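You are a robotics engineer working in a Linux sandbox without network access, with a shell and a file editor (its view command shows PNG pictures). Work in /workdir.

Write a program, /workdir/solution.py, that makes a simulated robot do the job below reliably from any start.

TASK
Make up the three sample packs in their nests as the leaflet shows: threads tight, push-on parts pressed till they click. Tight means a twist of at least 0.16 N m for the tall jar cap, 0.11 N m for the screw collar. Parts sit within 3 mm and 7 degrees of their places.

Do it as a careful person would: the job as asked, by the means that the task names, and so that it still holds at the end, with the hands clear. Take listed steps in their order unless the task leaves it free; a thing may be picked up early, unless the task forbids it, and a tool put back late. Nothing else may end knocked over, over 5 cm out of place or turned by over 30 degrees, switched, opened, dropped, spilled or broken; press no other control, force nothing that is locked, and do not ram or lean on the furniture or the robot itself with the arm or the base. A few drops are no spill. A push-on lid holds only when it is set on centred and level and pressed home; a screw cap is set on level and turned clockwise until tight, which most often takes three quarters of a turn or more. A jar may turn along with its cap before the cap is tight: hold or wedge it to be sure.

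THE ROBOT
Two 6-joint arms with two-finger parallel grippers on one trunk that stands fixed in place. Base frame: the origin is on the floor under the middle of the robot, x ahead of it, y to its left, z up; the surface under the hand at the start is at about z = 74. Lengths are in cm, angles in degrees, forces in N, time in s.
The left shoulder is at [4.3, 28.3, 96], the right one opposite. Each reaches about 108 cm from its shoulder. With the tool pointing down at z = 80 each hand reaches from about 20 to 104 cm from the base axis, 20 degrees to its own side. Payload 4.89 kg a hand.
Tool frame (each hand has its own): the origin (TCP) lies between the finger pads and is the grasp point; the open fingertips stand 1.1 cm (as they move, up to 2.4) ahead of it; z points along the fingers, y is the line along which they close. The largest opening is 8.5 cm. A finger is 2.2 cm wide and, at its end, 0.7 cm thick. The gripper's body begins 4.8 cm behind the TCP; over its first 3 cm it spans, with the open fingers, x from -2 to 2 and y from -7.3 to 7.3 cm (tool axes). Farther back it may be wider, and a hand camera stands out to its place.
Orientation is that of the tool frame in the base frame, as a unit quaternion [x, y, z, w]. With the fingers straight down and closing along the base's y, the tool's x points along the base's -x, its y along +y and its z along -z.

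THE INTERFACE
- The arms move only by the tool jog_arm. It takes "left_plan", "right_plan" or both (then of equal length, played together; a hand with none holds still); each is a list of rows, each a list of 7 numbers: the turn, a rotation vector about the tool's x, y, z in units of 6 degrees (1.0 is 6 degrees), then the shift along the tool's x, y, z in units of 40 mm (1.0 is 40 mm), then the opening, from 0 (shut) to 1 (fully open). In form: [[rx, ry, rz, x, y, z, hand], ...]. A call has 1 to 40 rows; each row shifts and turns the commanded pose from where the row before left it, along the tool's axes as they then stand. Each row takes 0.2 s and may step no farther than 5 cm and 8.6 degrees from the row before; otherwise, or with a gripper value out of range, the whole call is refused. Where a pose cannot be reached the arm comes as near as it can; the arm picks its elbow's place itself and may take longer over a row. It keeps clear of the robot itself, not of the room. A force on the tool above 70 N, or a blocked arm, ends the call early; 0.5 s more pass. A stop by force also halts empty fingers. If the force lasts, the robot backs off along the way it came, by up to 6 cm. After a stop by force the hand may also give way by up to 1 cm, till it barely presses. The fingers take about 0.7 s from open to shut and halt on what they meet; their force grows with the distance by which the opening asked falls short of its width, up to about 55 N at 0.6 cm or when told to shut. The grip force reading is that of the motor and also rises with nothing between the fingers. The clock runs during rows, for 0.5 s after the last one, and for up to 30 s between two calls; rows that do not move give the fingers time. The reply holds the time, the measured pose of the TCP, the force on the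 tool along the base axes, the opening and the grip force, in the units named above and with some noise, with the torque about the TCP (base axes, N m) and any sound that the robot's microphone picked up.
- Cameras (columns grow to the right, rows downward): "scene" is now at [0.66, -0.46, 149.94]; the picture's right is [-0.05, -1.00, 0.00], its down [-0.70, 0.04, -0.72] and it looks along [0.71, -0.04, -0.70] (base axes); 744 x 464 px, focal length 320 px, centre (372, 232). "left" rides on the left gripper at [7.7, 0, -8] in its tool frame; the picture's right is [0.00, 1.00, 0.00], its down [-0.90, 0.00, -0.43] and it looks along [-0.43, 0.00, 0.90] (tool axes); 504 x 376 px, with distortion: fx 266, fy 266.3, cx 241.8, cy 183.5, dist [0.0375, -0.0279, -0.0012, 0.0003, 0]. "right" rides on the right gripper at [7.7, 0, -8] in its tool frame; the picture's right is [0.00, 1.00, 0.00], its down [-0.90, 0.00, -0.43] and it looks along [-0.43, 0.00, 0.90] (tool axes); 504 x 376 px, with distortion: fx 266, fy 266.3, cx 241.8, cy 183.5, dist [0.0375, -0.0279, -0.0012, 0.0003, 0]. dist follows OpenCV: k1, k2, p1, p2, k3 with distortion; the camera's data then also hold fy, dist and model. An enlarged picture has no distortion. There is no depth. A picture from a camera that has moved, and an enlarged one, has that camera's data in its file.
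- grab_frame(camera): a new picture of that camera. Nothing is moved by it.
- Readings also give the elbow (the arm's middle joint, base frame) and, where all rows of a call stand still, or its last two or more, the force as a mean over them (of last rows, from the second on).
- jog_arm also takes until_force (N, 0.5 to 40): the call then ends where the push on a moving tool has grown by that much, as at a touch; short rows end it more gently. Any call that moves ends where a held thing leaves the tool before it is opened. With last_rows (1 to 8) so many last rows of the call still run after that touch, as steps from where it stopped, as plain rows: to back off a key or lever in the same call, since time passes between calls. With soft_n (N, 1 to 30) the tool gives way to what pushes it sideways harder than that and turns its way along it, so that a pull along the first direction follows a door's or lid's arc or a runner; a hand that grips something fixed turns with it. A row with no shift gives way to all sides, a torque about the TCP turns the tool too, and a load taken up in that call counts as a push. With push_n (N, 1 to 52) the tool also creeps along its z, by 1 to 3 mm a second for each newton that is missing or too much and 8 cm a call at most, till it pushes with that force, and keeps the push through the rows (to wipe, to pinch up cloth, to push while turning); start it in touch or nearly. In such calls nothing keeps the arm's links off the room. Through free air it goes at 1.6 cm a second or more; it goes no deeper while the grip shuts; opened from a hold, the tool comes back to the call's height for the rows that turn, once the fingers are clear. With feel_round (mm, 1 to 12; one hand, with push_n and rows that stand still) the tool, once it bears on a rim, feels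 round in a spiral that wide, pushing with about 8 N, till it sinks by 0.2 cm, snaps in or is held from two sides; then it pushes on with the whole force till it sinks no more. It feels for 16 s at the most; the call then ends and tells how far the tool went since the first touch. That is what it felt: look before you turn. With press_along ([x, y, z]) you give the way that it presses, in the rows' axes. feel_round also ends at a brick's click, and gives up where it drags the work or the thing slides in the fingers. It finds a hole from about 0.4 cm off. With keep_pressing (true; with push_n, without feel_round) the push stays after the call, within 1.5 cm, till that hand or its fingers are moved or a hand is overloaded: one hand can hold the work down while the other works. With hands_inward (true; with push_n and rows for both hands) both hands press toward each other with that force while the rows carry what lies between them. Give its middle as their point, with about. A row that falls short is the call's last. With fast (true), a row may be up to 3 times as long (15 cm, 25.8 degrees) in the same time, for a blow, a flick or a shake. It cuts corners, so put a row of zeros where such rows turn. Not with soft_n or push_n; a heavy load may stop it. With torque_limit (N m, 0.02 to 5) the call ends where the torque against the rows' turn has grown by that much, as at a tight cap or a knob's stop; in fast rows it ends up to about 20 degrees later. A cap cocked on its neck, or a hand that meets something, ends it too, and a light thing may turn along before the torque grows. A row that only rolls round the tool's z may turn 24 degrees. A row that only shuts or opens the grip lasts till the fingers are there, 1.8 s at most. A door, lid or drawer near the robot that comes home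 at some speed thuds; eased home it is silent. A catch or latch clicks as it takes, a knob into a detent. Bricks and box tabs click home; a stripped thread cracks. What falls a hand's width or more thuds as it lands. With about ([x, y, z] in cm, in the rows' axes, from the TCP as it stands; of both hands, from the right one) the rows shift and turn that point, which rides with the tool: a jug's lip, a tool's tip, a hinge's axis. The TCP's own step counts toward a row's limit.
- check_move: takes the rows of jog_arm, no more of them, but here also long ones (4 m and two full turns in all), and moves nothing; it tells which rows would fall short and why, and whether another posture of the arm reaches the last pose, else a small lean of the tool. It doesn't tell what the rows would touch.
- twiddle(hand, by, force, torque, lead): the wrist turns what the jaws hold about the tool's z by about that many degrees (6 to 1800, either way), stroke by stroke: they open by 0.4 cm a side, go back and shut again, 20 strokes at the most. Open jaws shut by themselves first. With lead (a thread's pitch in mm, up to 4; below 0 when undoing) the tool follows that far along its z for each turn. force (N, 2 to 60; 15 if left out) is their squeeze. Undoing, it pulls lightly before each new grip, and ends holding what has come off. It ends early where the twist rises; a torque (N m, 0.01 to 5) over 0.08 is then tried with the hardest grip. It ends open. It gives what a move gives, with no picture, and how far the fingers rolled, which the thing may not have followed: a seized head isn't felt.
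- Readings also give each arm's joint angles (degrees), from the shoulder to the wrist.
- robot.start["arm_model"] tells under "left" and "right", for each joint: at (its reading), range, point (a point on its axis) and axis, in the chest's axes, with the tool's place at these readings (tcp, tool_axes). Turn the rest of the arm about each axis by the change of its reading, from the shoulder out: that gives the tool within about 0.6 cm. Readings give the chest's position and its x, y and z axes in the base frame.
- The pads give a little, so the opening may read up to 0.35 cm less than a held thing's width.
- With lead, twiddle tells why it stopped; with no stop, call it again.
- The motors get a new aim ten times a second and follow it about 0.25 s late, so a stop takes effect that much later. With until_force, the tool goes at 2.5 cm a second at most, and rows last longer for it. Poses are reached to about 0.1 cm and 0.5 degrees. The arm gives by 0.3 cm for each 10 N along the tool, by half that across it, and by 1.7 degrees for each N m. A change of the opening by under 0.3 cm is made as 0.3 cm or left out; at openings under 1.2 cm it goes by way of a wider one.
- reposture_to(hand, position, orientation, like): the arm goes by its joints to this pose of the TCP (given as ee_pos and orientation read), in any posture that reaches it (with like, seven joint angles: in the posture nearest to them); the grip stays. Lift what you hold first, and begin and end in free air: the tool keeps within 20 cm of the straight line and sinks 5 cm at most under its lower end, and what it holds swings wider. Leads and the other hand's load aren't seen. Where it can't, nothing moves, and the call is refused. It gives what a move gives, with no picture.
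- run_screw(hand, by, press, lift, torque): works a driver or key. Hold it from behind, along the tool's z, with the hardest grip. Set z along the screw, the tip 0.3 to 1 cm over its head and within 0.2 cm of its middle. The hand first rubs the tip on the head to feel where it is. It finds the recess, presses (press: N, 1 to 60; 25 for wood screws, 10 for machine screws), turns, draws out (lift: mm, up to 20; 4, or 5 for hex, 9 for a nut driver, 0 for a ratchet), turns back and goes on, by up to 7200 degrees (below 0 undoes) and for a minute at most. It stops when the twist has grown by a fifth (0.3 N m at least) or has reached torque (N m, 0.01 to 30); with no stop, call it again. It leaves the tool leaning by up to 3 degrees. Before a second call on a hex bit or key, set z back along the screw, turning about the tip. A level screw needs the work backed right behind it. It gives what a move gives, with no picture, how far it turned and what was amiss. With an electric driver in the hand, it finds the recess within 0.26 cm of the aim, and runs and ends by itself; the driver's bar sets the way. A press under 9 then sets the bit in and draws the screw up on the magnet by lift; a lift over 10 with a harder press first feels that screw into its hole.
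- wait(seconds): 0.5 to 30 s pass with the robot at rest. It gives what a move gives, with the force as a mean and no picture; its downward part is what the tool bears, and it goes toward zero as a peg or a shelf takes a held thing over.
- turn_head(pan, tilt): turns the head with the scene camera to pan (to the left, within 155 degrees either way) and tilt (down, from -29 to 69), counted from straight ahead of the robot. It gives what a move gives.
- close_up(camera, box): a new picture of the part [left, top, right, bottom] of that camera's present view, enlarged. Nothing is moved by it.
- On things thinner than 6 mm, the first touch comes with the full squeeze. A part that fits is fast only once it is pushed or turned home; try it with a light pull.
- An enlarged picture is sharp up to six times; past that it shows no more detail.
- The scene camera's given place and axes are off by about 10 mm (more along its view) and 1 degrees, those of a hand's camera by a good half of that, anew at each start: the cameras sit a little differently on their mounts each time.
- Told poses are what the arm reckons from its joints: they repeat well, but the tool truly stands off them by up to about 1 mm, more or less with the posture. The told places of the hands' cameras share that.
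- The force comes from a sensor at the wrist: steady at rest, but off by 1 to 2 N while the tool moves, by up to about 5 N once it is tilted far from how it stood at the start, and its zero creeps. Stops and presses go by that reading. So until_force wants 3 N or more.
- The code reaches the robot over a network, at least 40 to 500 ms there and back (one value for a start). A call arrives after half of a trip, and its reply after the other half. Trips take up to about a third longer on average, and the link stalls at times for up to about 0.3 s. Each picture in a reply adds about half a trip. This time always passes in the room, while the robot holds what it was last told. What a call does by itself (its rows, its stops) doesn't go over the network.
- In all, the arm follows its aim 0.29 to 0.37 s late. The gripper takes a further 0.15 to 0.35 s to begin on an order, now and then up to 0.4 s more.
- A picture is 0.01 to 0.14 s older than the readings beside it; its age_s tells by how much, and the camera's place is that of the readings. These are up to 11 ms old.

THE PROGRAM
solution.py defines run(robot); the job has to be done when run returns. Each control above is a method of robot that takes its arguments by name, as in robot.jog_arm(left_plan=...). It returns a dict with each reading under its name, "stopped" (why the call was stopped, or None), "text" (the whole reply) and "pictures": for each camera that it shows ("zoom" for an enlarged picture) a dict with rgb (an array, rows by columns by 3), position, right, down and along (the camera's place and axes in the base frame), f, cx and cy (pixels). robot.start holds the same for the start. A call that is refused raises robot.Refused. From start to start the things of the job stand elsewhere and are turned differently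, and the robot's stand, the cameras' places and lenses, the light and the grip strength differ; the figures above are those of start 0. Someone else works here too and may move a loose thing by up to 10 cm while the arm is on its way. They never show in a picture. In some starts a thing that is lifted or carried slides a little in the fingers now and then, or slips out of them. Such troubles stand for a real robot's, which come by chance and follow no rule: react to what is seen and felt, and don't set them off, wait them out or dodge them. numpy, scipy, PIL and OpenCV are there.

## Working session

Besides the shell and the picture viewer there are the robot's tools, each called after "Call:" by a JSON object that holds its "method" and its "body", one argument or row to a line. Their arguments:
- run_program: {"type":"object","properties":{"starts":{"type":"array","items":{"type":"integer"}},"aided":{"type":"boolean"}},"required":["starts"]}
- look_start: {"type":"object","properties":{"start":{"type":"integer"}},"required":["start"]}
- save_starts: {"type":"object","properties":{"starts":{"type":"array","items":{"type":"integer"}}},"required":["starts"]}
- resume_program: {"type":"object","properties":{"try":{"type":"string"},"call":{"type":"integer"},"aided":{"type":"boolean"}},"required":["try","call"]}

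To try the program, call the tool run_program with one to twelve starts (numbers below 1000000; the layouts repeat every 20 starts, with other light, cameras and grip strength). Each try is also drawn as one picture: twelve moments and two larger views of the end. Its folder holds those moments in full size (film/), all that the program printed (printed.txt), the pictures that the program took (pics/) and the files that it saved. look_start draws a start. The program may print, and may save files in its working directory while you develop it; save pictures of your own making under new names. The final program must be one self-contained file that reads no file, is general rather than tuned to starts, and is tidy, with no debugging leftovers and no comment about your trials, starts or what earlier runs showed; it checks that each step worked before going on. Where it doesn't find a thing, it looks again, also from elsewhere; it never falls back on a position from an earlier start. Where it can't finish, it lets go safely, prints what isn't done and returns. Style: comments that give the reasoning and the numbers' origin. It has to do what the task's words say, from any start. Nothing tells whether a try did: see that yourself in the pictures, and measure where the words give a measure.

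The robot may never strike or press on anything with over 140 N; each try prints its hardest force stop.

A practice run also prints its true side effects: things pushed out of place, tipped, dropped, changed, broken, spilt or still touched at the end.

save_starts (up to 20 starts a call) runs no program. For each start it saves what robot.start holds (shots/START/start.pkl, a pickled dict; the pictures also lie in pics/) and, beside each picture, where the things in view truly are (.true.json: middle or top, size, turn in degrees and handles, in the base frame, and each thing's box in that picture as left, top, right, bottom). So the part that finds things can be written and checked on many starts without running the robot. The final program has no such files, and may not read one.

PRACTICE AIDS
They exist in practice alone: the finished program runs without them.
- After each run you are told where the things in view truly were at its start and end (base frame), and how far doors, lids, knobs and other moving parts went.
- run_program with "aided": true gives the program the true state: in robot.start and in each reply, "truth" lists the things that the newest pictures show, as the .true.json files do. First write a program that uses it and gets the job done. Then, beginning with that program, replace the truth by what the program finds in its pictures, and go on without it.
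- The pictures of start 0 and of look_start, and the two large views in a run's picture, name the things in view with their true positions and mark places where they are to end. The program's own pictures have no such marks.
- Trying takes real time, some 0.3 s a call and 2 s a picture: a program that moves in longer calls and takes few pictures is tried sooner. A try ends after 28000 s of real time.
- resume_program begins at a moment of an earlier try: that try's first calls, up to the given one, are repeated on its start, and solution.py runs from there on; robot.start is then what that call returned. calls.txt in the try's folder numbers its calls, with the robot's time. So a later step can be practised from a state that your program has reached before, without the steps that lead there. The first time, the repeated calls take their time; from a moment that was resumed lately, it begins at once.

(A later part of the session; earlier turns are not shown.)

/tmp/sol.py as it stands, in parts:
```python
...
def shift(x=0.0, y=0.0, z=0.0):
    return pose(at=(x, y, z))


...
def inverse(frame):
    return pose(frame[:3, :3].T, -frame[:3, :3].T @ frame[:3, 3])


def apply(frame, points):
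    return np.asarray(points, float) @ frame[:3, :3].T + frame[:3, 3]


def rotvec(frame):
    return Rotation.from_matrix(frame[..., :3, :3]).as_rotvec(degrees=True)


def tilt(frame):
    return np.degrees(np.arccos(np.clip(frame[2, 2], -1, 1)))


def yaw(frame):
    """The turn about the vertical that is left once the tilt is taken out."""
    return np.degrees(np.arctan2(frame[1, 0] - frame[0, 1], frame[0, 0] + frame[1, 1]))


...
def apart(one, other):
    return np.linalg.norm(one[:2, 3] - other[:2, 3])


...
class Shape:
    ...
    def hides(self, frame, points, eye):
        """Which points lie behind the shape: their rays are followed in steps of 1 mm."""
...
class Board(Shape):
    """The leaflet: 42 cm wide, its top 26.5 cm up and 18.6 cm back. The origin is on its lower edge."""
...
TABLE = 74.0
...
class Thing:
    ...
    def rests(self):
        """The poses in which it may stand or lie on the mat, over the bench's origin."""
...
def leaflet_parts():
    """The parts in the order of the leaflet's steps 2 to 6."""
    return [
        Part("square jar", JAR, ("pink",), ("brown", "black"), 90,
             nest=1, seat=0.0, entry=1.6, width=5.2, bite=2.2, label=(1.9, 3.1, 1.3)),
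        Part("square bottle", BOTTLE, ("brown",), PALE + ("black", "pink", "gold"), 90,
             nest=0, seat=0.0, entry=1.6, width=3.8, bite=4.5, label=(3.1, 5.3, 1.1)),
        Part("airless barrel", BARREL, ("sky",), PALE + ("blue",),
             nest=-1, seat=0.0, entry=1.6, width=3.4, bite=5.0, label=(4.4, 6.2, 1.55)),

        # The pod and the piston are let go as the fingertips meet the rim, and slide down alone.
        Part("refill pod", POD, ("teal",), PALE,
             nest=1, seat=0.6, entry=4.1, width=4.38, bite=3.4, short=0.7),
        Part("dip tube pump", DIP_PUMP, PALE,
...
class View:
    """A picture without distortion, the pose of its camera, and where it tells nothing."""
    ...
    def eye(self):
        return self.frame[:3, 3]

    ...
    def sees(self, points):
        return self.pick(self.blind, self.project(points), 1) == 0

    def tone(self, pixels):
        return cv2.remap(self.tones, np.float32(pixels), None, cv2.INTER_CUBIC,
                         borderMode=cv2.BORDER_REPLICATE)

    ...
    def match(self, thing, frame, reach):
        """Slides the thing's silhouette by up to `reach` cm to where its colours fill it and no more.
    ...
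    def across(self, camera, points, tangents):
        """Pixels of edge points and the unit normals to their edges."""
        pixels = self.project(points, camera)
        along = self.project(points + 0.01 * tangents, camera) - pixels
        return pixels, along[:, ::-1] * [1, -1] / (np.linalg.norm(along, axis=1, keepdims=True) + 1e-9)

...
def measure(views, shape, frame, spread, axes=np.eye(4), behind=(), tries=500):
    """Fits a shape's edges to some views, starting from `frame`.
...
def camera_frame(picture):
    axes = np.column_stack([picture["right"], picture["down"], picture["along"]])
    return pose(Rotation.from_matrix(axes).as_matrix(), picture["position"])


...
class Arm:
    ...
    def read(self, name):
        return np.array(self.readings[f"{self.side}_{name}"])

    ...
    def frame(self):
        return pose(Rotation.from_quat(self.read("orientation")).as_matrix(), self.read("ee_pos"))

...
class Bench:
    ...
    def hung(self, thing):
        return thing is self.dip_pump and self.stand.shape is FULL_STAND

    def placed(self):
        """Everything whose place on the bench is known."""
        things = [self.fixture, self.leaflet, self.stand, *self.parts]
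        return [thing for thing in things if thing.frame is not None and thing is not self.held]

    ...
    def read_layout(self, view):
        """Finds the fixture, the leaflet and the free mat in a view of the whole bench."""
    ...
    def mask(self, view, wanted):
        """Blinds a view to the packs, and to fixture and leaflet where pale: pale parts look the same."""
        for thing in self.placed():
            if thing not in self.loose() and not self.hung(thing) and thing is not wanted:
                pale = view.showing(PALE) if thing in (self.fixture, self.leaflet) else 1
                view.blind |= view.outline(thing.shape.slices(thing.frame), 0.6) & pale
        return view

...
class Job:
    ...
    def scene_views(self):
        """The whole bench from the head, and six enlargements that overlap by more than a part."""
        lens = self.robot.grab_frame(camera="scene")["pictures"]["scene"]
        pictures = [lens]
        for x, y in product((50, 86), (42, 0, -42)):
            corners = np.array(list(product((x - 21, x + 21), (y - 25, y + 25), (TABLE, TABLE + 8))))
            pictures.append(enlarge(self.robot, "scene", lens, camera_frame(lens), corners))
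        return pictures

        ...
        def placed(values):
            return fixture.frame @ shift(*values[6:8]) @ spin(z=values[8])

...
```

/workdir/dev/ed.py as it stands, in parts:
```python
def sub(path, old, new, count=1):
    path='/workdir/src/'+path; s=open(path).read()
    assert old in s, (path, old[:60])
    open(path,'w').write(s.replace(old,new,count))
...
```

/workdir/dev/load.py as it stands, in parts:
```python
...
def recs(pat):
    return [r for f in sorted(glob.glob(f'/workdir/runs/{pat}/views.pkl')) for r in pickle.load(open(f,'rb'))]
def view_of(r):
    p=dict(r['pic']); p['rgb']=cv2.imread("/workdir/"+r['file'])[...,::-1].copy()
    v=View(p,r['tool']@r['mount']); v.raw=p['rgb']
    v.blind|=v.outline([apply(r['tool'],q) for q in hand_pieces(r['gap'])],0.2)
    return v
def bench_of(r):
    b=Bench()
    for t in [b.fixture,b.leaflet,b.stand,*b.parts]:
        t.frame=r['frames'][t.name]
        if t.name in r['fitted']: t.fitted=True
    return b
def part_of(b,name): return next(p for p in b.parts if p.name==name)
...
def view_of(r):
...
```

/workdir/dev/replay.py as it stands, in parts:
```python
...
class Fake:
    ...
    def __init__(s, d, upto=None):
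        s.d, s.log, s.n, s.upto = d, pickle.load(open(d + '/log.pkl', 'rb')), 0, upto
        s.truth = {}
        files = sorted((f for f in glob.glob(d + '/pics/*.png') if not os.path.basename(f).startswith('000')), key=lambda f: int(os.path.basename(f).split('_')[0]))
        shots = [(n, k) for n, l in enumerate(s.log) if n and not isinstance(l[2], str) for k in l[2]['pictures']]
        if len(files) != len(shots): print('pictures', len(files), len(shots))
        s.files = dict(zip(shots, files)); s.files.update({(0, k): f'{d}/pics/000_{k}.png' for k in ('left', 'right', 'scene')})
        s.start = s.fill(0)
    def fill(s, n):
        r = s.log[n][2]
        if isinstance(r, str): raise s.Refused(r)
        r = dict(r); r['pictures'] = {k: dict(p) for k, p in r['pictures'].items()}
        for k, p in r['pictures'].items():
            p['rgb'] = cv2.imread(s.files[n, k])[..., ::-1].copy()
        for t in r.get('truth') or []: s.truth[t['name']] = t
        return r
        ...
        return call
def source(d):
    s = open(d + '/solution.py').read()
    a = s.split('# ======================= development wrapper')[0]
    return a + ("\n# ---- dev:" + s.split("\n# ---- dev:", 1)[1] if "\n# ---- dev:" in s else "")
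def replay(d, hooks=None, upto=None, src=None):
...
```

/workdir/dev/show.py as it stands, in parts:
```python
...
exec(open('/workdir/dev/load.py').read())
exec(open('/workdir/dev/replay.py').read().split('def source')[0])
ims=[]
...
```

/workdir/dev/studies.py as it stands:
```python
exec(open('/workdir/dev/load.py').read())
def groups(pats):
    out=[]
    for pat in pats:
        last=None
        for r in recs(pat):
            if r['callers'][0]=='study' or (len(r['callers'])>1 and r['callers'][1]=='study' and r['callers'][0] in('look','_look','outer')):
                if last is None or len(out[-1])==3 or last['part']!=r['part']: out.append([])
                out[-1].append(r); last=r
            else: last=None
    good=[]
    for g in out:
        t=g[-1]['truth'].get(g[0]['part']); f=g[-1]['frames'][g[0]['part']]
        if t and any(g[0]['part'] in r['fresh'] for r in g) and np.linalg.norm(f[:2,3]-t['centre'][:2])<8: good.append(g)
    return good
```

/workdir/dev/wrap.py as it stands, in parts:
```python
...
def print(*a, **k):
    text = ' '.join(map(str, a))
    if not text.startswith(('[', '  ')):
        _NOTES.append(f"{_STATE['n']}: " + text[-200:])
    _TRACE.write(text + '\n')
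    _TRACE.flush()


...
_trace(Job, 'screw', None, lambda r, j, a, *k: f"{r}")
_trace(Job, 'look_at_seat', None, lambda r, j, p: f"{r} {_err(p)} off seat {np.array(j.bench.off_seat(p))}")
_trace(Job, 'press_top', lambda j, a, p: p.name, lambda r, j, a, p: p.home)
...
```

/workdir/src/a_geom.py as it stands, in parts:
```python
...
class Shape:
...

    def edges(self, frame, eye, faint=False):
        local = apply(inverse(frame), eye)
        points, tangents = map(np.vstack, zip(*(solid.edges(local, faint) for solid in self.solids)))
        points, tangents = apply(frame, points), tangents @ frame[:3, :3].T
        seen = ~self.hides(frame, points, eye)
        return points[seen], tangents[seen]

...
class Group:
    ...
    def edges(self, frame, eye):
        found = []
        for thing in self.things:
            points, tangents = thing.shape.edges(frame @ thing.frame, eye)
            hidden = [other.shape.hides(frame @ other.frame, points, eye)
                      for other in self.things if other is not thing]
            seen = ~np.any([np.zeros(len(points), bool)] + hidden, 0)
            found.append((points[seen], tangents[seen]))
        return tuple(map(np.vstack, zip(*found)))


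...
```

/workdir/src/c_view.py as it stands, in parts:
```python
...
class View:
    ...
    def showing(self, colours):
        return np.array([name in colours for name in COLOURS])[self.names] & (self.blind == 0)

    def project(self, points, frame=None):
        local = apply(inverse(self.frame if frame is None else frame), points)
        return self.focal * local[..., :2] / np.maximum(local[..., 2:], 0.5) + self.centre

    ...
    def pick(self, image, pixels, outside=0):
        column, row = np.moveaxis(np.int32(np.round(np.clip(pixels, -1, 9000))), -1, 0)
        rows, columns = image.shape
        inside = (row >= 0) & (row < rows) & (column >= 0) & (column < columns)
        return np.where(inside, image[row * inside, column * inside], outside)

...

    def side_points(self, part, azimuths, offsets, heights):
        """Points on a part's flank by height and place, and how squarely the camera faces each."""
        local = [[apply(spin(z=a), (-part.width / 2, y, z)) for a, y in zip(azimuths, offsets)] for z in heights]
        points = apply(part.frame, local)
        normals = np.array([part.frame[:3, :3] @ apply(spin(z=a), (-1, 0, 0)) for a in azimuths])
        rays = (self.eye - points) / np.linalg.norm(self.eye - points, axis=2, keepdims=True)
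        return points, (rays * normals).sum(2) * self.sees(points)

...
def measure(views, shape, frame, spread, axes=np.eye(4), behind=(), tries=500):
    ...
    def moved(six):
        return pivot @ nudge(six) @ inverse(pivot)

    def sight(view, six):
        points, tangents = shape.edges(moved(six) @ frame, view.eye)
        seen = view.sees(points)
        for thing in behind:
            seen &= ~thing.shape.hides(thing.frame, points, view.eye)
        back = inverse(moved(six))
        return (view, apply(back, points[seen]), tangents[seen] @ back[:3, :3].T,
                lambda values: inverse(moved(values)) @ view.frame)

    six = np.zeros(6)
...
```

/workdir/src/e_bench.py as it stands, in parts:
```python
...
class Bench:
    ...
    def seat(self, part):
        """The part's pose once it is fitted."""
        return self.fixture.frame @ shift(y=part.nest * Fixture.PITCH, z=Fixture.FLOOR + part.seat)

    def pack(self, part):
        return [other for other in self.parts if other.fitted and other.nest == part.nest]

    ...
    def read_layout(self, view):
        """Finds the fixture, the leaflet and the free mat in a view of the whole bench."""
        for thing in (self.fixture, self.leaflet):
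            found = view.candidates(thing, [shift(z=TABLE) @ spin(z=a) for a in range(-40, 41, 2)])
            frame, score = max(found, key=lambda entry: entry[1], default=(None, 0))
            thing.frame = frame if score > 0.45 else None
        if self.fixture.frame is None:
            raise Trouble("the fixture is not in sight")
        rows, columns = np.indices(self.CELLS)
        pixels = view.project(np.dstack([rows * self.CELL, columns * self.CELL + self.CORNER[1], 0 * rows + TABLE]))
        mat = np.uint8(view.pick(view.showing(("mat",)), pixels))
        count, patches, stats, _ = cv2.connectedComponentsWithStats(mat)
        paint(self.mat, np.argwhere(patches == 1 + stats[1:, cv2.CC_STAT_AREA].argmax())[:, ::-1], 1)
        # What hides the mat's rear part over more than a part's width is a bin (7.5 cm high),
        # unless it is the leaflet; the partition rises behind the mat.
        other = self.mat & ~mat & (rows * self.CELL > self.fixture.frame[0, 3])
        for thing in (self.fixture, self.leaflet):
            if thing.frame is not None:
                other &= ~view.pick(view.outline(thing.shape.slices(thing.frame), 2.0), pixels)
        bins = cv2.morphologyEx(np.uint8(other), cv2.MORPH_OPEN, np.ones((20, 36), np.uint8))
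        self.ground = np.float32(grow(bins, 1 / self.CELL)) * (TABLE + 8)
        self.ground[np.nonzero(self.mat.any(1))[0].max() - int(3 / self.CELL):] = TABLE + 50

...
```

View /tmp/a.png

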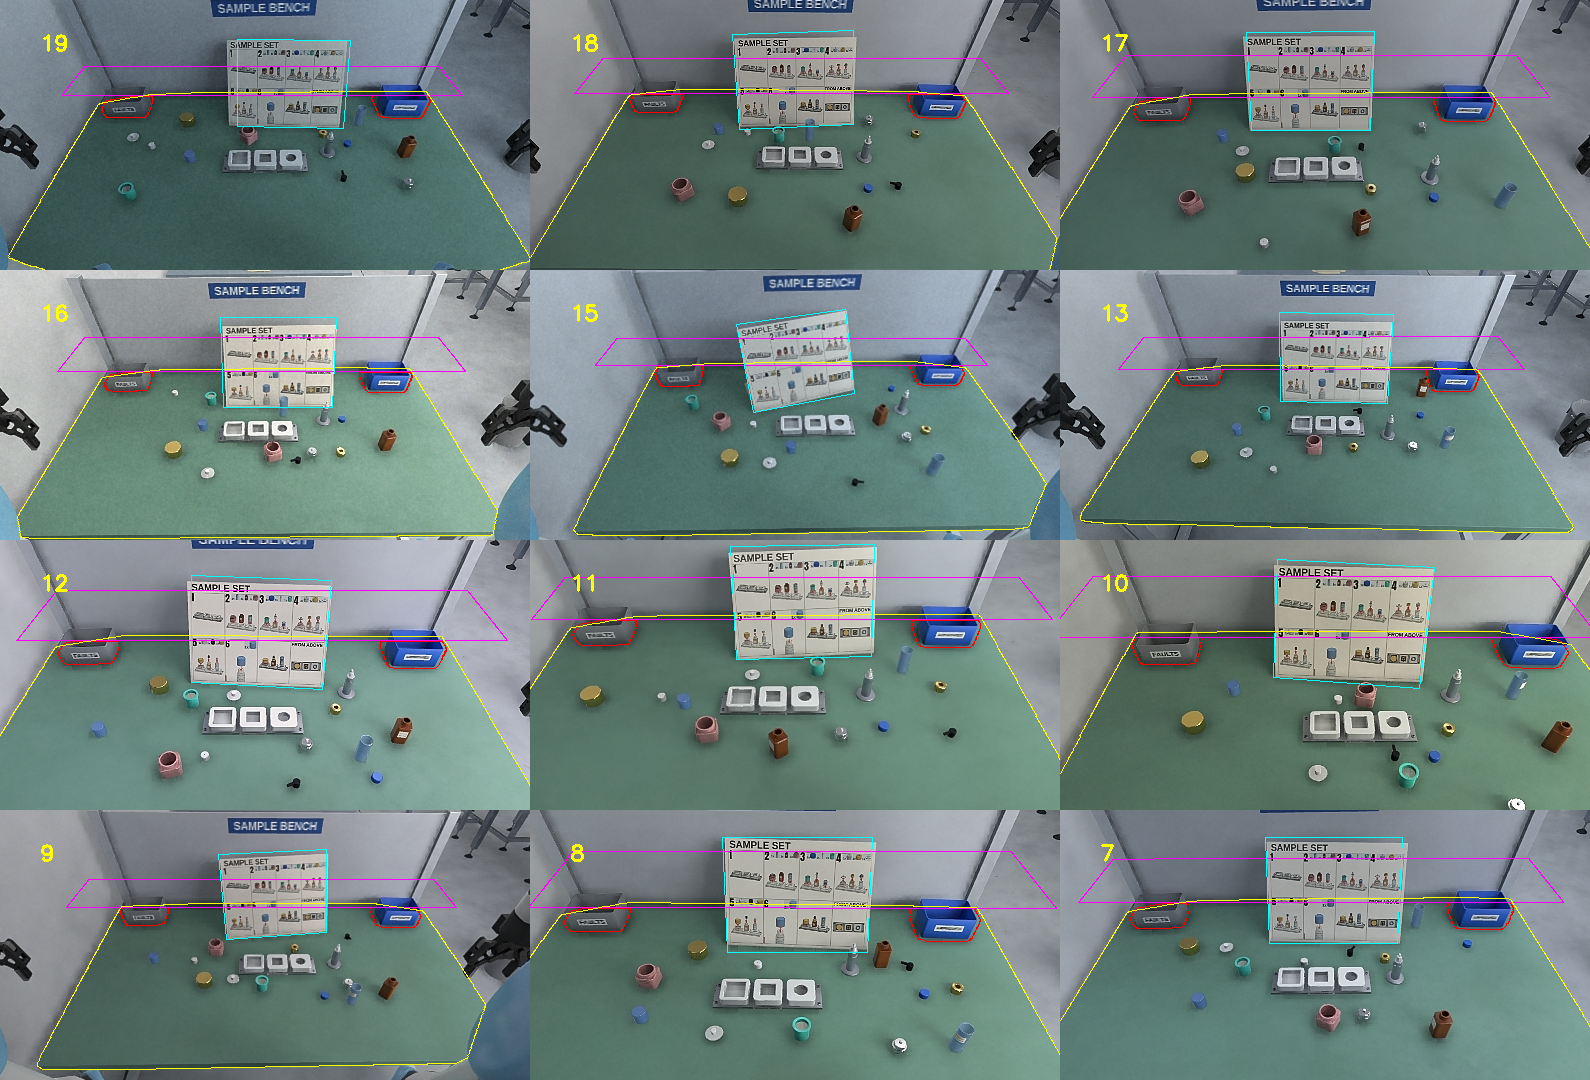

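```bash
cd /workdir && cat > /tmp/g2.py <<'EOF'
exec(open('/workdir/dev/load.py').read())
exec(open('/workdir/dev/replay.py').read().split('def source')[0])
import json,re
def edges(self, frame, eye):
    corners = apply(frame, self.rungs[[0, 0, -1, -1, 0], [0, 1, 1, 0, 0]])
    points = np.vstack([np.linspace(a, b, 30)[1:-1] for a, b in zip(corners, corners[1:])])
    return points, np.repeat(np.diff(corners, axis=0) / 42, 28, 0)
Board.edges=edges
for s in [0,1,2,3,4,5,6,7,8,9,10,11,12,13,14,15,16,17,18,19,27]:
    ds=sorted(glob.glob(f'runs/0[12]*_start{s}/log.pkl'))
    if not ds: continue
    d=ds[-1][:-8]
    f=Fake(d)
    n=[i for i,l in enumerate(f.log) if l[0]=='grab_frame']
    if not n: continue
    p=f.fill(n[0])['pictures']['scene']
    jar=[t for l in f.log[::-1] if isinstance(l[2],dict) for t in l[2].get('truth') or [] if t['name']=='square bottle'][0]['centre']
    v=View(p,camera_frame(p)); b=Bench(); b.read_layout(v)
    e=shift(*(np.array(jar)-b.fixture.frame[:3,3])[:2]) if abs(jar[2]-79.4)<0.1 else np.eye(4)
    v=View(p,e@camera_frame(p)); b=Bench(); b.read_layout(v)
    rear=np.nonzero(b.mat.any(1))[0].max()*.25
    T=[t for l in f.log if isinstance(l[2],dict) for t in l[2].get('truth') or []]
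    lf=[t for t in T if t['name']=='leaflet']
    L=b.leaflet.frame; L2,sh=measure([v],b.leaflet.shape,L,[1.5,2,0,0,0,3],tries=3000)
    mid=lambda F: np.r_[apply(F,b.leaflet.shape.middle)[:2],yaw(F)].round(1)
    print(s,'err',e[:2,3].round(1),'fix',b.fixture.frame[0,3].round(1),'rear',rear,'max part x',max(t['centre'][0] for t in T if t['name']!='leaflet'),'leaflet',mid(L),mid(L2),round(sh,2),(lf[0]['centre'][:2],lf[0]['yaw']+90) if lf else '')
EOF
python3 /tmp/g2.py
```

```text
0 err [0.6 2. ] fix 78.5 rear 119.0 max part x 109.0 leaflet [104.6   8.9   6. ] [105.1   9.    4.4] 0.89 ([105.7, 9.3], 5.0)
1 err [-1.2  0.8] fix 63.5 rear 105.75 max part x 94.0 leaflet [92.  -9.5  0. ] [89.7 -8.1  0.9] 0.75 ([91.9, -8.4], 1.0)
2 err [1.2 1.3] fix 73.5 rear 114.75 max part x 104.0 leaflet [100.2  -4.8   6. ] [101.  -5.   7.] 0.71 ([101.8, -4.1], 9.0)
3 err [-0.3  1.2] fix 73.5 rear 115.75 max part x 104.0 leaflet [98.2 -4.5  8. ] [96.  -5.2  7.3] 0.77 ([98.9, -5.0], 7.0)
4 err [ 0.2 -0.3] fix 68.5 rear 110.75 max part x 99.0 leaflet [ 91.9 -11.3  -4. ] [ 89.5 -10.2  -4.4] 0.89 ([92.6, -10.8], -5.0)
5 err [-0.7 -0.4] fix 63.5 rear 106.0 max part x 94.0 leaflet [88.2 -6.5 -2. ] [85.2 -6.2 -0.1] 0.74 ([89.0, -6.8], -1.0)
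6 err [-3.6  0.3] fix 58.5 rear 102.75 max part x 89.0 leaflet [85.5 -8.8  8. ] [ 83.8 -10.8   7.9] 0.81 ([85.9, -10.4], 6.0)
7 err [0.4 0.9] fix 68.5 rear 111.0 max part x 99.0 leaflet [94.8 -3.1  0. ] [92.1 -3.5 -1.3] 0.85 ([95.5, -3.8], -3.0)
8 err [ 0.3 -0.5] fix 63.5 rear 105.0 max part x 94.0 leaflet [89.3 -2.1  0. ] [88.4 -2.1 -3.3] 0.75 ([92.5, -1.9], -2.0)
9 err [-2.7 -3.6] fix 73.5 rear 114.75 max part x 104.0 leaflet [100.3  -9.3   6. ] [100.6  -9.5   6.2] 0.88 ([101.2, -9.4], 7.0)
10 err [0.8 0.3] fix 63.5 rear 104.5 max part x 93.2 leaflet [89.4 -7.6 -6. ] [87.5 -7.5 -3. ] 0.72 ([91.4, -7.9], -3.0)
11 err [-2.9  0.6] fix 68.5 rear 111.0 max part x 99.0 leaflet [96.9 -2.9  2. ] [94.4 -3.1  4.3] 0.76 ([97.5, -2.8], 4.0)
12 err [0. 0.] fix 64.1 rear 106.25 max part x 93.2 leaflet [88.7  1.  -4. ] [85.9  1.4 -3.6] 0.72 ([88.5, -0.6], -3.0)
13 err [3.4 2.3] fix 78.5 rear 117.75 max part x 109.0 leaflet [101.7  -2.9  -2. ] [102.3  -2.7  -2.1] 0.5 ([103.6, -2.4], -1.0)
14 err [0. 0.] fix 62.3 rear 102.75 max part x 88.7 leaflet [ 90.7 -13.   -2. ] [ 91.3 -13.1  -3.3] 0.78 ([93.2, -11.9], -4.0)
15 err [-2.  -0.5] fix 73.5 rear 116.5 max part x 104.0 leaflet [95.9 -3.7 16. ] [94.3 -4.  17.7] 0.88 ([97.5, -3.7], 18.0)
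16 err [ 1.1 -0.3] fix 73.5 rear 114.0 max part x 104.0 leaflet [96.6 -6.6  0. ] [97.  -7.   1.3] 0.75 ([97.6, -7.2], 0.0)
17 err [ 0.5 -0.7] fix 68.5 rear 110.75 max part x 99.0 leaflet [97.3  2.7  0. ] [94.6  3.3  0.8] 0.86 ([97.4, 2.7], -1.0)
18 err [ 0.3 -1.6] fix 73.5 rear 114.5 max part x 104.0 leaflet [99.7 -2.9  4. ] [100.5  -2.9   1.8] 0.81 ([101.0, -2.7], 2.0)
19 err [-4.5  2. ] fix 68.5 rear 112.75 max part x 99.0 leaflet [96.7 -9.5 -2. ] [97.3 -8.2 -2.2] 0.83 ([96.9, -6.6], -3.0)
27 err [0.  1.8] fix 68.5 rear 109.25 max part x 99.0 leaflet [94. -4. -2.] [94.6 -4.  -3.5] 0.7 ([95.5, -3.8], -3.0)
```

```bash
cd /workdir && cat > /tmp/s3.py <<'EOF'
exec(open('/workdir/dev/studies.py').read())
G=groups(sys.argv[3:] or ['020*'])
seen={}; res=[]
for g in G:
    name=g[0]['part']; tt=g[-1]['truth'][name]['tilt']
    key=(g[0]['run'],name,tt,tuple(np.round(np.array(g[-1]['truth'][name]['centre'])/3)))
    if key in seen or (name=='dip tube pump' and tt==0): continue
    seen[key]=1
    if len(seen)%2!=int(sys.argv[1]): continue
    b=bench_of(g[-1]); part=part_of(b,name); part.upset=True; shape=part.shape
    views=[b.mask(view_of(r),part) for r in g]
    middle=apply(part.frame,shape.middle)
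    behind=[t for t in b.placed() if t not in (part,b.leaflet) and apart(t.frame,shift(*middle))<t.shape.size+8 and not b.hung(t)]
    guesses=[]
    for rest in part.rests():
        frame, score = views[0].match(part, shift(*middle[:2], 0) @ rest, 2)
        guesses.append((score + sum(view.match(part, frame, 0.3)[1] for view in views[1:]), frame))
    tried=[]; out=[]
    for score, frame in sorted(guesses, key=lambda entry: -entry[0]):
        if len(tried) < 10 and all(np.linalg.norm(rotvec(inverse(other)@frame)[:2 if part.period<360 else 3]) > 20 if part.period else frame[:3, 2] @ other[:3, 2] < 0.95 for other in tried):
            tried.append(frame); f0=frame
            for doubt in (1, 0.3):
                frame, share = measure(views, shape, frame, doubt * np.array([0.3, 0.3, 0.3, 7, 7, 7]), tries=2000, behind=behind)
            out.append((f0,frame,share,score/len(views)))
    res.append((g,out))
pickle.dump(res,open(sys.argv[2],'wb'))
print(len(res))
EOF
export OPENBLAS_NUM_THREADS=1; time (python3 /tmp/s3.py 0 /tmp/h0.pkl & python3 /tmp/s3.py 1 /tmp/h1.pkl; wait)
```

```text
30
31
real	4m53.284s
user	9m20.139s
sys	0m5.107s
```

```bash
cd /workdir && cat > /tmp/s4.py <<'EOF'
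exec(open('/workdir/dev/load.py').read())
res=pickle.load(open('/tmp/h0.pkl','rb'))+pickle.load(open('/tmp/h1.pkl','rb'))
res.sort(key=lambda e:e[0][0]['part'])
data=[]
for g,out in res:
    name=g[0]['part']; t=g[-1]['truth'][name]
    b=bench_of(g[-1]); part=part_of(b,name); part.upset=True; shape=part.shape
    views=[b.mask(view_of(r),part) for r in g]
    middle=apply(part.frame,shape.middle)
    behind=[x for x in b.placed() if x not in (part,b.leaflet) and apart(x.frame,shift(*middle))<x.shape.size+8 and not b.hung(x)]
    H=[]
    for f0,frame,share,score in out:
        W=[]
        for view in views:
            P,T=shape.edges(frame,view.eye,True)
            seen=view.sees(P)
            for x in behind: seen&=~x.shape.hides(x.frame,P,view.eye)
            P,T=P[seen],T[seen]
            if len(P)<2: continue
            px,nm=view.across(view.frame,P,T)
            steps=np.arange(-6,6.1,0.5)
            line=view.tone(px[:,None]+steps[:,None]*nm[:,None])
            W.append((line,view.scale(middle)))
        H.append(dict(frame=frame,share=share,score=score,W=W,t0=tilt(f0),col=np.mean([v.match(part,frame,0)[1] for v in views])))
    data.append((g[0]['run'][-2:],g[0]['n'],name,t,H))
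pickle.dump(data,open('/tmp/ev.pkl','wb'))
EOF
cat > /tmp/s5.py <<'EOF'
exec(open('/workdir/dev/load.py').read())
data=pickle.load(open('/tmp/ev.pkl','rb'))
def ev(h,thr=0.45,k=0.5):
    tot=0
    for line,scale in h['W']:
        ch=np.linalg.norm(line[:,4:]-line[:,:-4],axis=2); m=ch.shape[1]//2
        s=ch[:,m-2:m+3].max(1)
        tot+=(s*s/(s*s+k*k)-thr).sum()
    return tot
for run,n,name,t,H in data:
    E=np.array([ev(h) for h in H]); o=np.argsort(-E); b=H[o[0]]
    other=[i for i in o if H[i]['frame'][:3,2]@b['frame'][:3,2]<0.9]
    z=b['frame'][:3,2]; mid=apply(b['frame'],(-0.85*(name=='spout head'),0,part_of(Bench(),name).shape.height/2))
    print(run,n,f"{name[-10:]:10s} true {t['tilt']:3d} yaw {t['yaw']:5.0f} | {tilt(b['frame']):4.0f} head {np.degrees(np.arctan2(z[1],z[0])):5.0f} d {np.linalg.norm(mid-t['centre']):.2f} E {E[o[0]]:5.0f} s {b['share']:.2f} c {b['col']:.2f} | {tilt(H[other[0]]['frame']):4.0f} E {E[other[0]]:5.0f} s {H[other[0]]['share']:.2f} c {H[other[0]]['col']:.2f}", '  <<<<' if abs(tilt(b['frame'])-t['tilt'])>8 else '')
EOF
python3 /tmp/s4.py && python3 /tmp/s5.py
```

```text
17 929 s actuator true  90 yaw   -14 |   88 head  -103 d 0.07 E   130 s 0.61 c 0.97 |   91 E   127 s 0.68 c 0.97 
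17 995 s actuator true  90 yaw  -120 |   91 head   150 d 0.08 E   193 s 0.94 c 0.99 |   85 E    70 s 0.62 c 0.97 
17 919 s actuator true  90 yaw  -172 |   88 head   -83 d 0.02 E   114 s 0.86 c 0.98 |   89 E    74 s 0.82 c 0.98 
17 974 s actuator true  90 yaw    87 |   90 head    -3 d 0.05 E   212 s 0.80 c 0.95 |   85 E    63 s 0.70 c 0.92 
16 327 ess barrel true  90 yaw    60 |   90 head   150 d 0.10 E   124 s 0.79 c 0.92 |   91 E    71 s 0.77 c 0.92 
17 136 ess barrel true  90 yaw   -33 |   90 head    57 d 0.04 E   128 s 0.87 c 0.88 |   90 E    94 s 0.86 c 0.89 
18 170 ess barrel true   0 yaw    19 |    0 head  -160 d 0.05 E   104 s 0.56 c 0.93 |  180 E    74 s 0.61 c 0.93 
19 189 ess barrel true  90 yaw   107 |   90 head  -164 d 0.07 E   157 s 0.80 c 0.91 |   91 E   121 s 0.71 c 0.91 
16 283 ess barrel true  90 yaw   -90 |   90 head     1 d 0.09 E    98 s 0.70 c 0.85 |   90 E    78 s 0.64 c 0.85 
17 159 ess barrel true  90 yaw    60 |   90 head   150 d 0.10 E   134 s 0.87 c 0.90 |   90 E    87 s 0.81 c 0.90 
19 210 ess barrel true  90 yaw   121 |   90 head  -149 d 0.06 E   105 s 0.77 c 0.91 |   91 E    74 s 0.71 c 0.90 
19 721 rless pump true  66 yaw   -49 |   66 head   -29 d 0.12 E   236 s 0.71 c 0.66 |  112 E    36 s 0.52 c 0.62 
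17 555 rless pump true   0 yaw    36 |    2 head  -153 d 0.05 E   237 s 0.67 c 0.70 |  143 E    48 s 0.42 c 0.68 
19 702 rless pump true  66 yaw  -101 |   65 head   -88 d 0.07 E   237 s 0.68 c 0.66 |  113 E    56 s 0.61 c 0.63 
17 1068 ue overcap true  90 yaw   -60 |   90 head    29 d 0.09 E   102 s 0.81 c 0.95 |   90 E    42 s 0.71 c 0.94 
17 1047 ue overcap true  90 yaw   136 |   90 head  -135 d 0.09 E   104 s 0.66 c 0.93 |   90 E    87 s 0.65 c 0.92 
17 1089 ue overcap true  90 yaw    60 |   90 head   151 d 0.10 E   104 s 0.80 c 0.93 |   90 E    68 s 0.73 c 0.93 
16 416  tube pump true  82 yaw  -142 |   82 head   168 d 0.04 E   377 s 0.74 c 0.84 |  178 E   -17 s 0.36 c 0.35 
17 292  tube pump true  82 yaw  -160 |   82 head    82 d 0.06 E   239 s 0.95 c 0.75 |   90 E    25 s 0.33 c 0.50 
18 512  tube pump true  82 yaw   -69 |   82 head  -151 d 0.07 E   365 s 0.69 c 0.92 |   73 E    28 s 0.38 c 0.49 
16 440  tube pump true  82 yaw  -130 |   83 head   180 d 0.04 E   425 s 0.71 c 0.95 |  172 E   -32 s 0.36 c 0.41 
17 315  tube pump true  82 yaw   -81 |   82 head   149 d 0.15 E   406 s 0.67 c 0.95 |   74 E   -19 s 0.34 c 0.47 
18 395  tube pump true  82 yaw   -32 |   83 head  -112 d 0.04 E   316 s 0.64 c 0.89 |   90 E    -0 s 0.29 c 0.57 
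17 348 wer piston true   0 yaw   120 |    2 head    36 d 0.06 E   127 s 0.72 c 0.96 |  178 E    60 s 0.71 c 0.96 
19 614 wer piston true  90 yaw  -163 |   91 head   -73 d 0.12 E    71 s 0.75 c 0.96 |   84 E    54 s 0.57 c 0.93 
17 214 refill pod true  86 yaw   135 |   88 head    51 d 0.07 E   146 s 0.62 c 0.89 |   86 E    35 s 0.42 c 0.56 
18 305 refill pod true  86 yaw   -54 |   85 head  -150 d 0.03 E   198 s 0.49 c 0.93 |  100 E    21 s 0.36 c 0.74 
19 262 refill pod true   0 yaw  -117 |    1 head   -87 d 0.07 E   243 s 0.65 c 0.83 |   85 E   -58 s 0.28 c 0.51 
16 381 refill pod true   0 yaw   126 |    1 head    81 d 0.08 E   265 s 0.85 c 0.82 |   46 E   -29 s 0.23 c 0.42 
17 236 refill pod true  86 yaw  -126 |   85 head   151 d 0.06 E   225 s 0.63 c 0.93 |   98 E    -1 s 0.34 c 0.75 
18 269 refill pod true  86 yaw    85 |   86 head   -13 d 0.14 E   137 s 0.51 c 0.94 |   93 E    34 s 0.42 c 0.79 
17 452 rew collar true   0 yaw  -179 |    0 head  -167 d 0.09 E   247 s 0.72 c 0.91 |  176 E   121 s 0.43 c 0.90 
18 591 rew collar true   0 yaw  -147 |    1 head  -111 d 0.03 E   180 s 0.56 c 0.95 |  174 E   121 s 0.45 c 0.93 
16 566 rew collar true   0 yaw   173 |    1 head  -126 d 0.10 E   236 s 0.55 c 0.94 |  174 E   130 s 0.49 c 0.92 
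16 530 aling disc true   0 yaw   -51 |    0 head   113 d 0.09 E   155 s 0.72 c 0.98 |  180 E     6 s 0.53 c 0.98 
19 663 aling disc true   0 yaw  -137 |    1 head   -45 d 0.13 E    89 s 0.62 c 0.94 |  179 E   -41 s 0.46 c 0.93 
17 410 aling disc true   0 yaw   -75 |    0 head     3 d 0.06 E   145 s 0.69 c 0.97 |  180 E     1 s 0.54 c 0.96 
18 548 aling disc true   0 yaw   135 |    0 head   -59 d 0.08 E   124 s 0.69 c 0.98 |  176 E    -7 s 0.47 c 0.94 
17 872 spout head true  90 yaw  -130 |   90 head   140 d 0.08 E   236 s 0.68 c 0.84 |   88 E    55 s 0.47 c 0.58 
18 763 spout head true 180 yaw  -123 |  178 head   115 d 0.07 E   312 s 0.66 c 0.82 |   82 E    85 s 0.51 c 0.71 
18 811 spout head true  90 yaw   -41 |   90 head  -132 d 0.09 E   234 s 0.64 c 0.86 |  130 E    76 s 0.39 c 0.68 
16 743 spout head true   0 yaw     4 |    1 head    96 d 0.09 E   217 s 0.63 c 0.91 |  177 E    41 s 0.51 c 0.79 
17 841 spout head true  90 yaw  -129 |   92 head   142 d 0.07 E   238 s 0.67 c 0.85 |  122 E    49 s 0.42 c 0.59 
18 777 spout head true  90 yaw   -32 |   90 head  -122 d 0.09 E   233 s 0.60 c 0.88 |   90 E    97 s 0.60 c 0.57 
16 194 are bottle true  90 yaw  -120 |   91 head   150 d 0.08 E   239 s 0.68 c 0.91 |   90 E    75 s 0.57 c 0.79 
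19 101 are bottle true  90 yaw  -176 |   91 head   -86 d 0.11 E   224 s 0.79 c 0.80 |   92 E   121 s 0.66 c 0.69 
16 164 are bottle true  90 yaw  -100 |   91 head   170 d 0.15 E   217 s 0.74 c 0.88 |   89 E    99 s 0.69 c 0.77 
17 96 are bottle true   0 yaw   -66 |    0 head   -24 d 0.07 E   335 s 0.77 c 0.92 |  177 E    38 s 0.49 c 0.79 
18 119 are bottle true   0 yaw  -178 |    0 head   -34 d 0.04 E   331 s 0.63 c 0.91 |  176 E    36 s 0.43 c 0.82 
19 121 are bottle true  90 yaw   120 |   90 head  -150 d 0.07 E   244 s 0.72 c 0.87 |   87 E    64 s 0.57 c 0.74 
16 78 square jar true  90 yaw     0 |   90 head   180 d 0.03 E   214 s 0.77 c 0.97 |  176 E    49 s 0.52 c 0.88 
17 54 square jar true   0 yaw   -22 |    0 head   105 d 0.07 E   332 s 0.76 c 0.94 |  178 E   118 s 0.87 c 0.85 
18 61 square jar true   0 yaw   152 |    2 head   -72 d 0.05 E   299 s 0.63 c 0.97 |  178 E    98 s 0.56 c 0.87 
16 56 square jar true  90 yaw     0 |   90 head   179 d 0.08 E   189 s 0.78 c 0.89 |   96 E    70 s 0.62 c 0.68 
19 53 square jar true   0 yaw  -121 |    0 head   -23 d 0.04 E   332 s 0.75 c 0.97 |  174 E   129 s 0.65 c 0.87 
16 671 ll jar cap true   0 yaw  -180 |    2 head    96 d 0.05 E   137 s 0.82 c 0.97 |  179 E    71 s 0.67 c 0.97 
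17 603 ll jar cap true 180 yaw  -142 |  180 head  -147 d 0.11 E   289 s 0.74 c 0.86 |    1 E   140 s 0.82 c 0.86 
17 667 ll jar cap true  90 yaw  -150 |   92 head   -60 d 0.11 E   158 s 0.57 c 0.91 |   91 E   104 s 0.71 c 0.92 
17 647 ll jar cap true 180 yaw  -173 |  179 head   -94 d 0.08 E   281 s 0.82 c 0.87 |    1 E   116 s 0.83 c 0.86 
18 685 ll jar cap true   0 yaw    16 |    1 head  -105 d 0.05 E   129 s 0.77 c 0.98 |  179 E    38 s 0.67 c 0.98 
19 1109 ll jar cap true 180 yaw   135 |  179 head    61 d 0.08 E   279 s 0.61 c 0.86 |    2 E   109 s 0.70 c 0.86 
```

```bash
cd /workdir && cat > /tmp/e3.py <<'EOF'
exec(open('/workdir/dev/ed.py').read())
sub('c_view.py', '''    def side_points(self''', '''    def support(self, points, tangents):
        """For each edge point, from 0 to 1, how clear an edge the picture has within a pixel of it."""
        pixels, normals = self.across(self.frame, points, tangents)
        line = self.tone(pixels[:, None] + np.arange(-2, 2.1, 0.5)[:, None] * normals[:, None])
        change = np.linalg.norm(line[:, 4:] - line[:, :-4], axis=2).max(1)
        return change ** 2 / (change ** 2 + 0.25)

    def edges_of(self, shape, frame, behind, faint=False):
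        """A shape's edge points and their tangents, less those that the hand or the things `behind` hide."""
        points, tangents = shape.edges(frame, self.eye, faint)
        seen = self.sees(points)
        for thing in behind:
            seen &= ~thing.shape.hides(thing.frame, points, self.eye)
        return points[seen], tangents[seen]

    def side_points(self''')
sub('c_view.py', '''        points, tangents = shape.edges(moved(six) @ frame, view.eye)
        seen = view.sees(points)
        for thing in behind:
            seen &= ~thing.shape.hides(thing.frame, points, view.eye)
        back = inverse(moved(six))
        return (view, apply(back, points[seen]), tangents[seen] @ back[:3, :3].T,
                lambda values: inverse(moved(values)) @ view.frame)
''', '''        points, tangents = view.edges_of(shape, moved(six) @ frame, behind)
        back = inverse(moved(six))
        return view, apply(back, points), tangents @ back[:3, :3].T, lambda values: inverse(moved(values)) @ view.frame
''')
sub('a_geom.py', '''    def edges(self, frame, eye):
        found = []''', '''    def edges(self, frame, eye, faint):
        found = []''')
sub('a_geom.py', "thing.shape.edges(frame @ thing.frame, eye)", "thing.shape.edges(frame @ thing.frame, eye, faint)")
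sub('a_geom.py', '''    def edges(self, frame, eye):
        return apply(frame, self.lines[0])''', '''    def edges(self, frame, eye, faint):
        return apply(frame, self.lines[0])''')
sub('a_geom.py', "    def edges(self, frame, eye, faint=False):", "    def edges(self, frame, eye, faint):")
sub('e_bench.py', "int(3 / self.CELL):] = TABLE + 50", "int(6 / self.CELL):] = TABLE + 50")
sub('e_bench.py', "the partition rises behind the mat.", "the partition rises behind the mat, whose far edge shows to 3 cm.")
EOF
python3 /tmp/e3.py; ls runs/01[5-9]*/views.pkl; cat > /tmp/p1.py <<'EOF'
exec(open('/workdir/dev/load.py').read())
R=[r for r in recs(sys.argv[1]) if r['callers'][0]=='look_at_seat']
out=[]
for r in R:
    b=bench_of(r); p=part_of(b,r['part']); t=r['truth'][p.name]
    if p.label: 
        cases=[]
    present=np.linalg.norm(apply(b.seat(p),p.shape.middle)[:2]-t['centre'][:2])<1.2
    v=view_of(r)
    later=[q for q in b.parts[b.parts.index(p)+1:] if q.nest==p.nest]
    for q,pos in [(p,present)]+[(q,False) for q in later[:1] if present]:
        if q is not p: p.fitted=True; p.frame=b.seat(p)
        behind=[b.fixture,*b.pack(q)]
        for wide in (0,1):
            best=None
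            for h in (0,q.short,q.entry):
                f0=b.seat(q)@shift(z=h)
                f,s=measure([v],q.shape,f0,[.1,.1,.15,1.5,1.5,2*bool(q.period)] if not wide else [.3,.3,.4,7,7,8*bool(q.period)],behind=behind,tries=500+1500*wide)
                P,T=v.edges_of(q.shape,f,behind)
                if len(P)<15: continue
                z=apply(inverse(f),P)[:,2]; top=z>q.shape.height-0.5
                sup=v.support(P,T)
                pts=q.shape.points[q.shape.points[:,2]>q.shape.height-0.2]
                col=v.pick(v.showing(q.colours),v.project(apply(f,pts*[0.93,0.93,1]))).mean()
                e=(s,sup.mean(),sup[top].mean() if top.any() else 0,col,h)
                if s>0.6 and (best is None or best[0]<=0.6) or best is None or (best[0]<=0.6 and s>best[0]): best=e
            out.append((q.name,pos,wide,best or (0,0,0,0,0),r['run'][5:],r['n']))
pickle.dump(out,open(sys.argv[2],'wb'))
EOF
export OPENBLAS_NUM_THREADS=1; time (python3 /tmp/p1.py '01[5-7]*' /tmp/p0.pkl & python3 /tmp/p1.py '020*' /tmp/p1.pkl; wait); python3 - <<'EOF'
import pickle,numpy as np
o=pickle.load(open('/tmp/p0.pkl','rb'))+pickle.load(open('/tmp/p1.pkl','rb'))
for name in dict.fromkeys(x[0] for x in o):
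    for pos,wide in ((True,0),(False,0),(False,1)):
        a=np.array([x[3][:4] for x in o if x[0]==name and x[1]==pos and x[2]==wide])
        if len(a): print(f"{name:17s}",'POS' if pos else 'neg','wide' if wide else '    ',len(a),'share,sup,top,col',(a.min(0) if pos else a.max(0)).round(2))
EOF
```

```text
runs/015_start1/views.pkl
runs/015_start2/views.pkl
runs/016_start0/views.pkl
runs/016_start3/views.pkl
runs/016_start4/views.pkl
runs/016_start7/views.pkl
runs/017_start13/views.pkl
runs/017_start15/views.pkl
runs/017_start7/views.pkl
runs/017_start9/views.pkl
runs/019_start10/views.pkl
runs/019_start11/views.pkl
square jar        POS      8 share,sup,top,col [0.82 0.83 0.82 1.  ]
refill pod        POS      8 share,sup,top,col [0.96 0.92 0.92 0.78]
refill pod        neg      8 share,sup,top,col [0.7  0.69 0.69 0.  ]
refill pod        neg wide 8 share,sup,top,col [0.72 0.76 0.76 0.  ]
square bottle     POS      8 share,sup,top,col [0.72 0.85 0.9  0.87]
square bottle     neg      2 share,sup,top,col [0.34 0.42 0.47 0.99]
square bottle     neg wide 2 share,sup,top,col [0.39 0.46 0.65 0.95]
dip tube pump     POS      7 share,sup,top,col [0.92 0.87 0.95 0.96]
dip tube pump     neg      10 share,sup,top,col [0.51 0.68 0.62 0.64]
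dip tube pump     neg wide 10 share,sup,top,col [0.68 0.84 0.82 0.72]
airless barrel    POS      6 share,sup,top,col [0.77 0.73 0.61 0.95]
follower piston   POS      7 share,sup,top,col [1.   0.99 0.99 0.97]
follower piston   neg      10 share,sup,top,col [0.98 0.82 0.82 0.  ]
follower piston   neg wide 10 share,sup,top,col [0.82 0.63 0.74 0.  ]
sealing disc      POS      8 share,sup,top,col [0.78 0.76 0.38 1.  ]
sealing disc      neg      8 share,sup,top,col [0.71 0.76 0.43 0.07]
sealing disc      neg wide 8 share,sup,top,col [0.68 0.77 0.56 0.08]
screw collar      POS      7 share,sup,top,col [0.79 0.85 0.82 0.47]
screw collar      neg      7 share,sup,top,col [0.51 0.62 0.62 0.  ]
screw collar      neg wide 7 share,sup,top,col [0.71 0.76 0.85 0.  ]
airless pump      POS      4 share,sup,top,col [0.84 0.89 0.9  1.  ]
airless pump      neg      7 share,sup,top,col [0.33 0.33 0.09 0.  ]
airless pump      neg wide 7 share,sup,top,col [0.59 0.63 0.5  0.  ]
tall jar cap      POS      7 share,sup,top,col [0.79 0.86 0.88 1.  ]
tall jar cap      neg      12 share,sup,top,col [0.33 0.38 0.27 0.08]
tall jar cap      neg wide 12 share,sup,top,col [0.5  0.48 0.24 0.  ]
spout head        POS      5 share,sup,top,col [1.   0.98 0.98 0.97]
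spout head        neg      7 share,sup,top,col [0.48 0.51 0.53 0.  ]
spout head        neg wide 7 share,sup,top,col [0.49 0.57 0.56 0.  ]
airless actuator  POS      4 share,sup,top,col [0.92 0.74 0.97 0.67]
airless actuator  neg      6 share,sup,top,col [0.32 0.36 0.17 0.65]
airless actuator  neg wide 6 share,sup,top,col [0.73 0.77 0.84 1.  ]
blue overcap      POS      4 share,sup,top,col [0.86 0.78 0.77 0.99]
blue overcap      neg      4 share,sup,top,col [0.22 0.21 0.03 0.  ]
blue overcap      neg wide 4 share,sup,top,col [0.31 0.36 0.35 0.  ]Traceback (most recent call last):
  File "/tmp/e3.py", line 33, in <module>
    sub('a_geom.py', '''    def edges(self, frame, eye):
    ~~~^^^^^^^^^^^^^^^^^^^^^^^^^^^^^^^^^^^^^^^^^^^^^^^^^
            return apply(frame, self.lines[0])''', '''    def edges(self, frame, eye, faint):
            ^^^^^^^^^^^^^^^^^^^^^^^^^^^^^^^^^^^^^^^^^^^^^^^^^^^^^^^^^^^^^^^^^^^^^^^^^^^^^^^^^
            return apply(frame, self.lines[0])''')
            ^^^^^^^^^^^^^^^^^^^^^^^^^^^^^^^^^^^^^^
  File "<string>", line 3, in sub
AssertionError: ('/workdir/src/a_geom.py', '    def edges(self, frame, eye):\n        return apply(frame,')

real	1m6.512s
user	2m8.972s
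sys	0m1.563s
```

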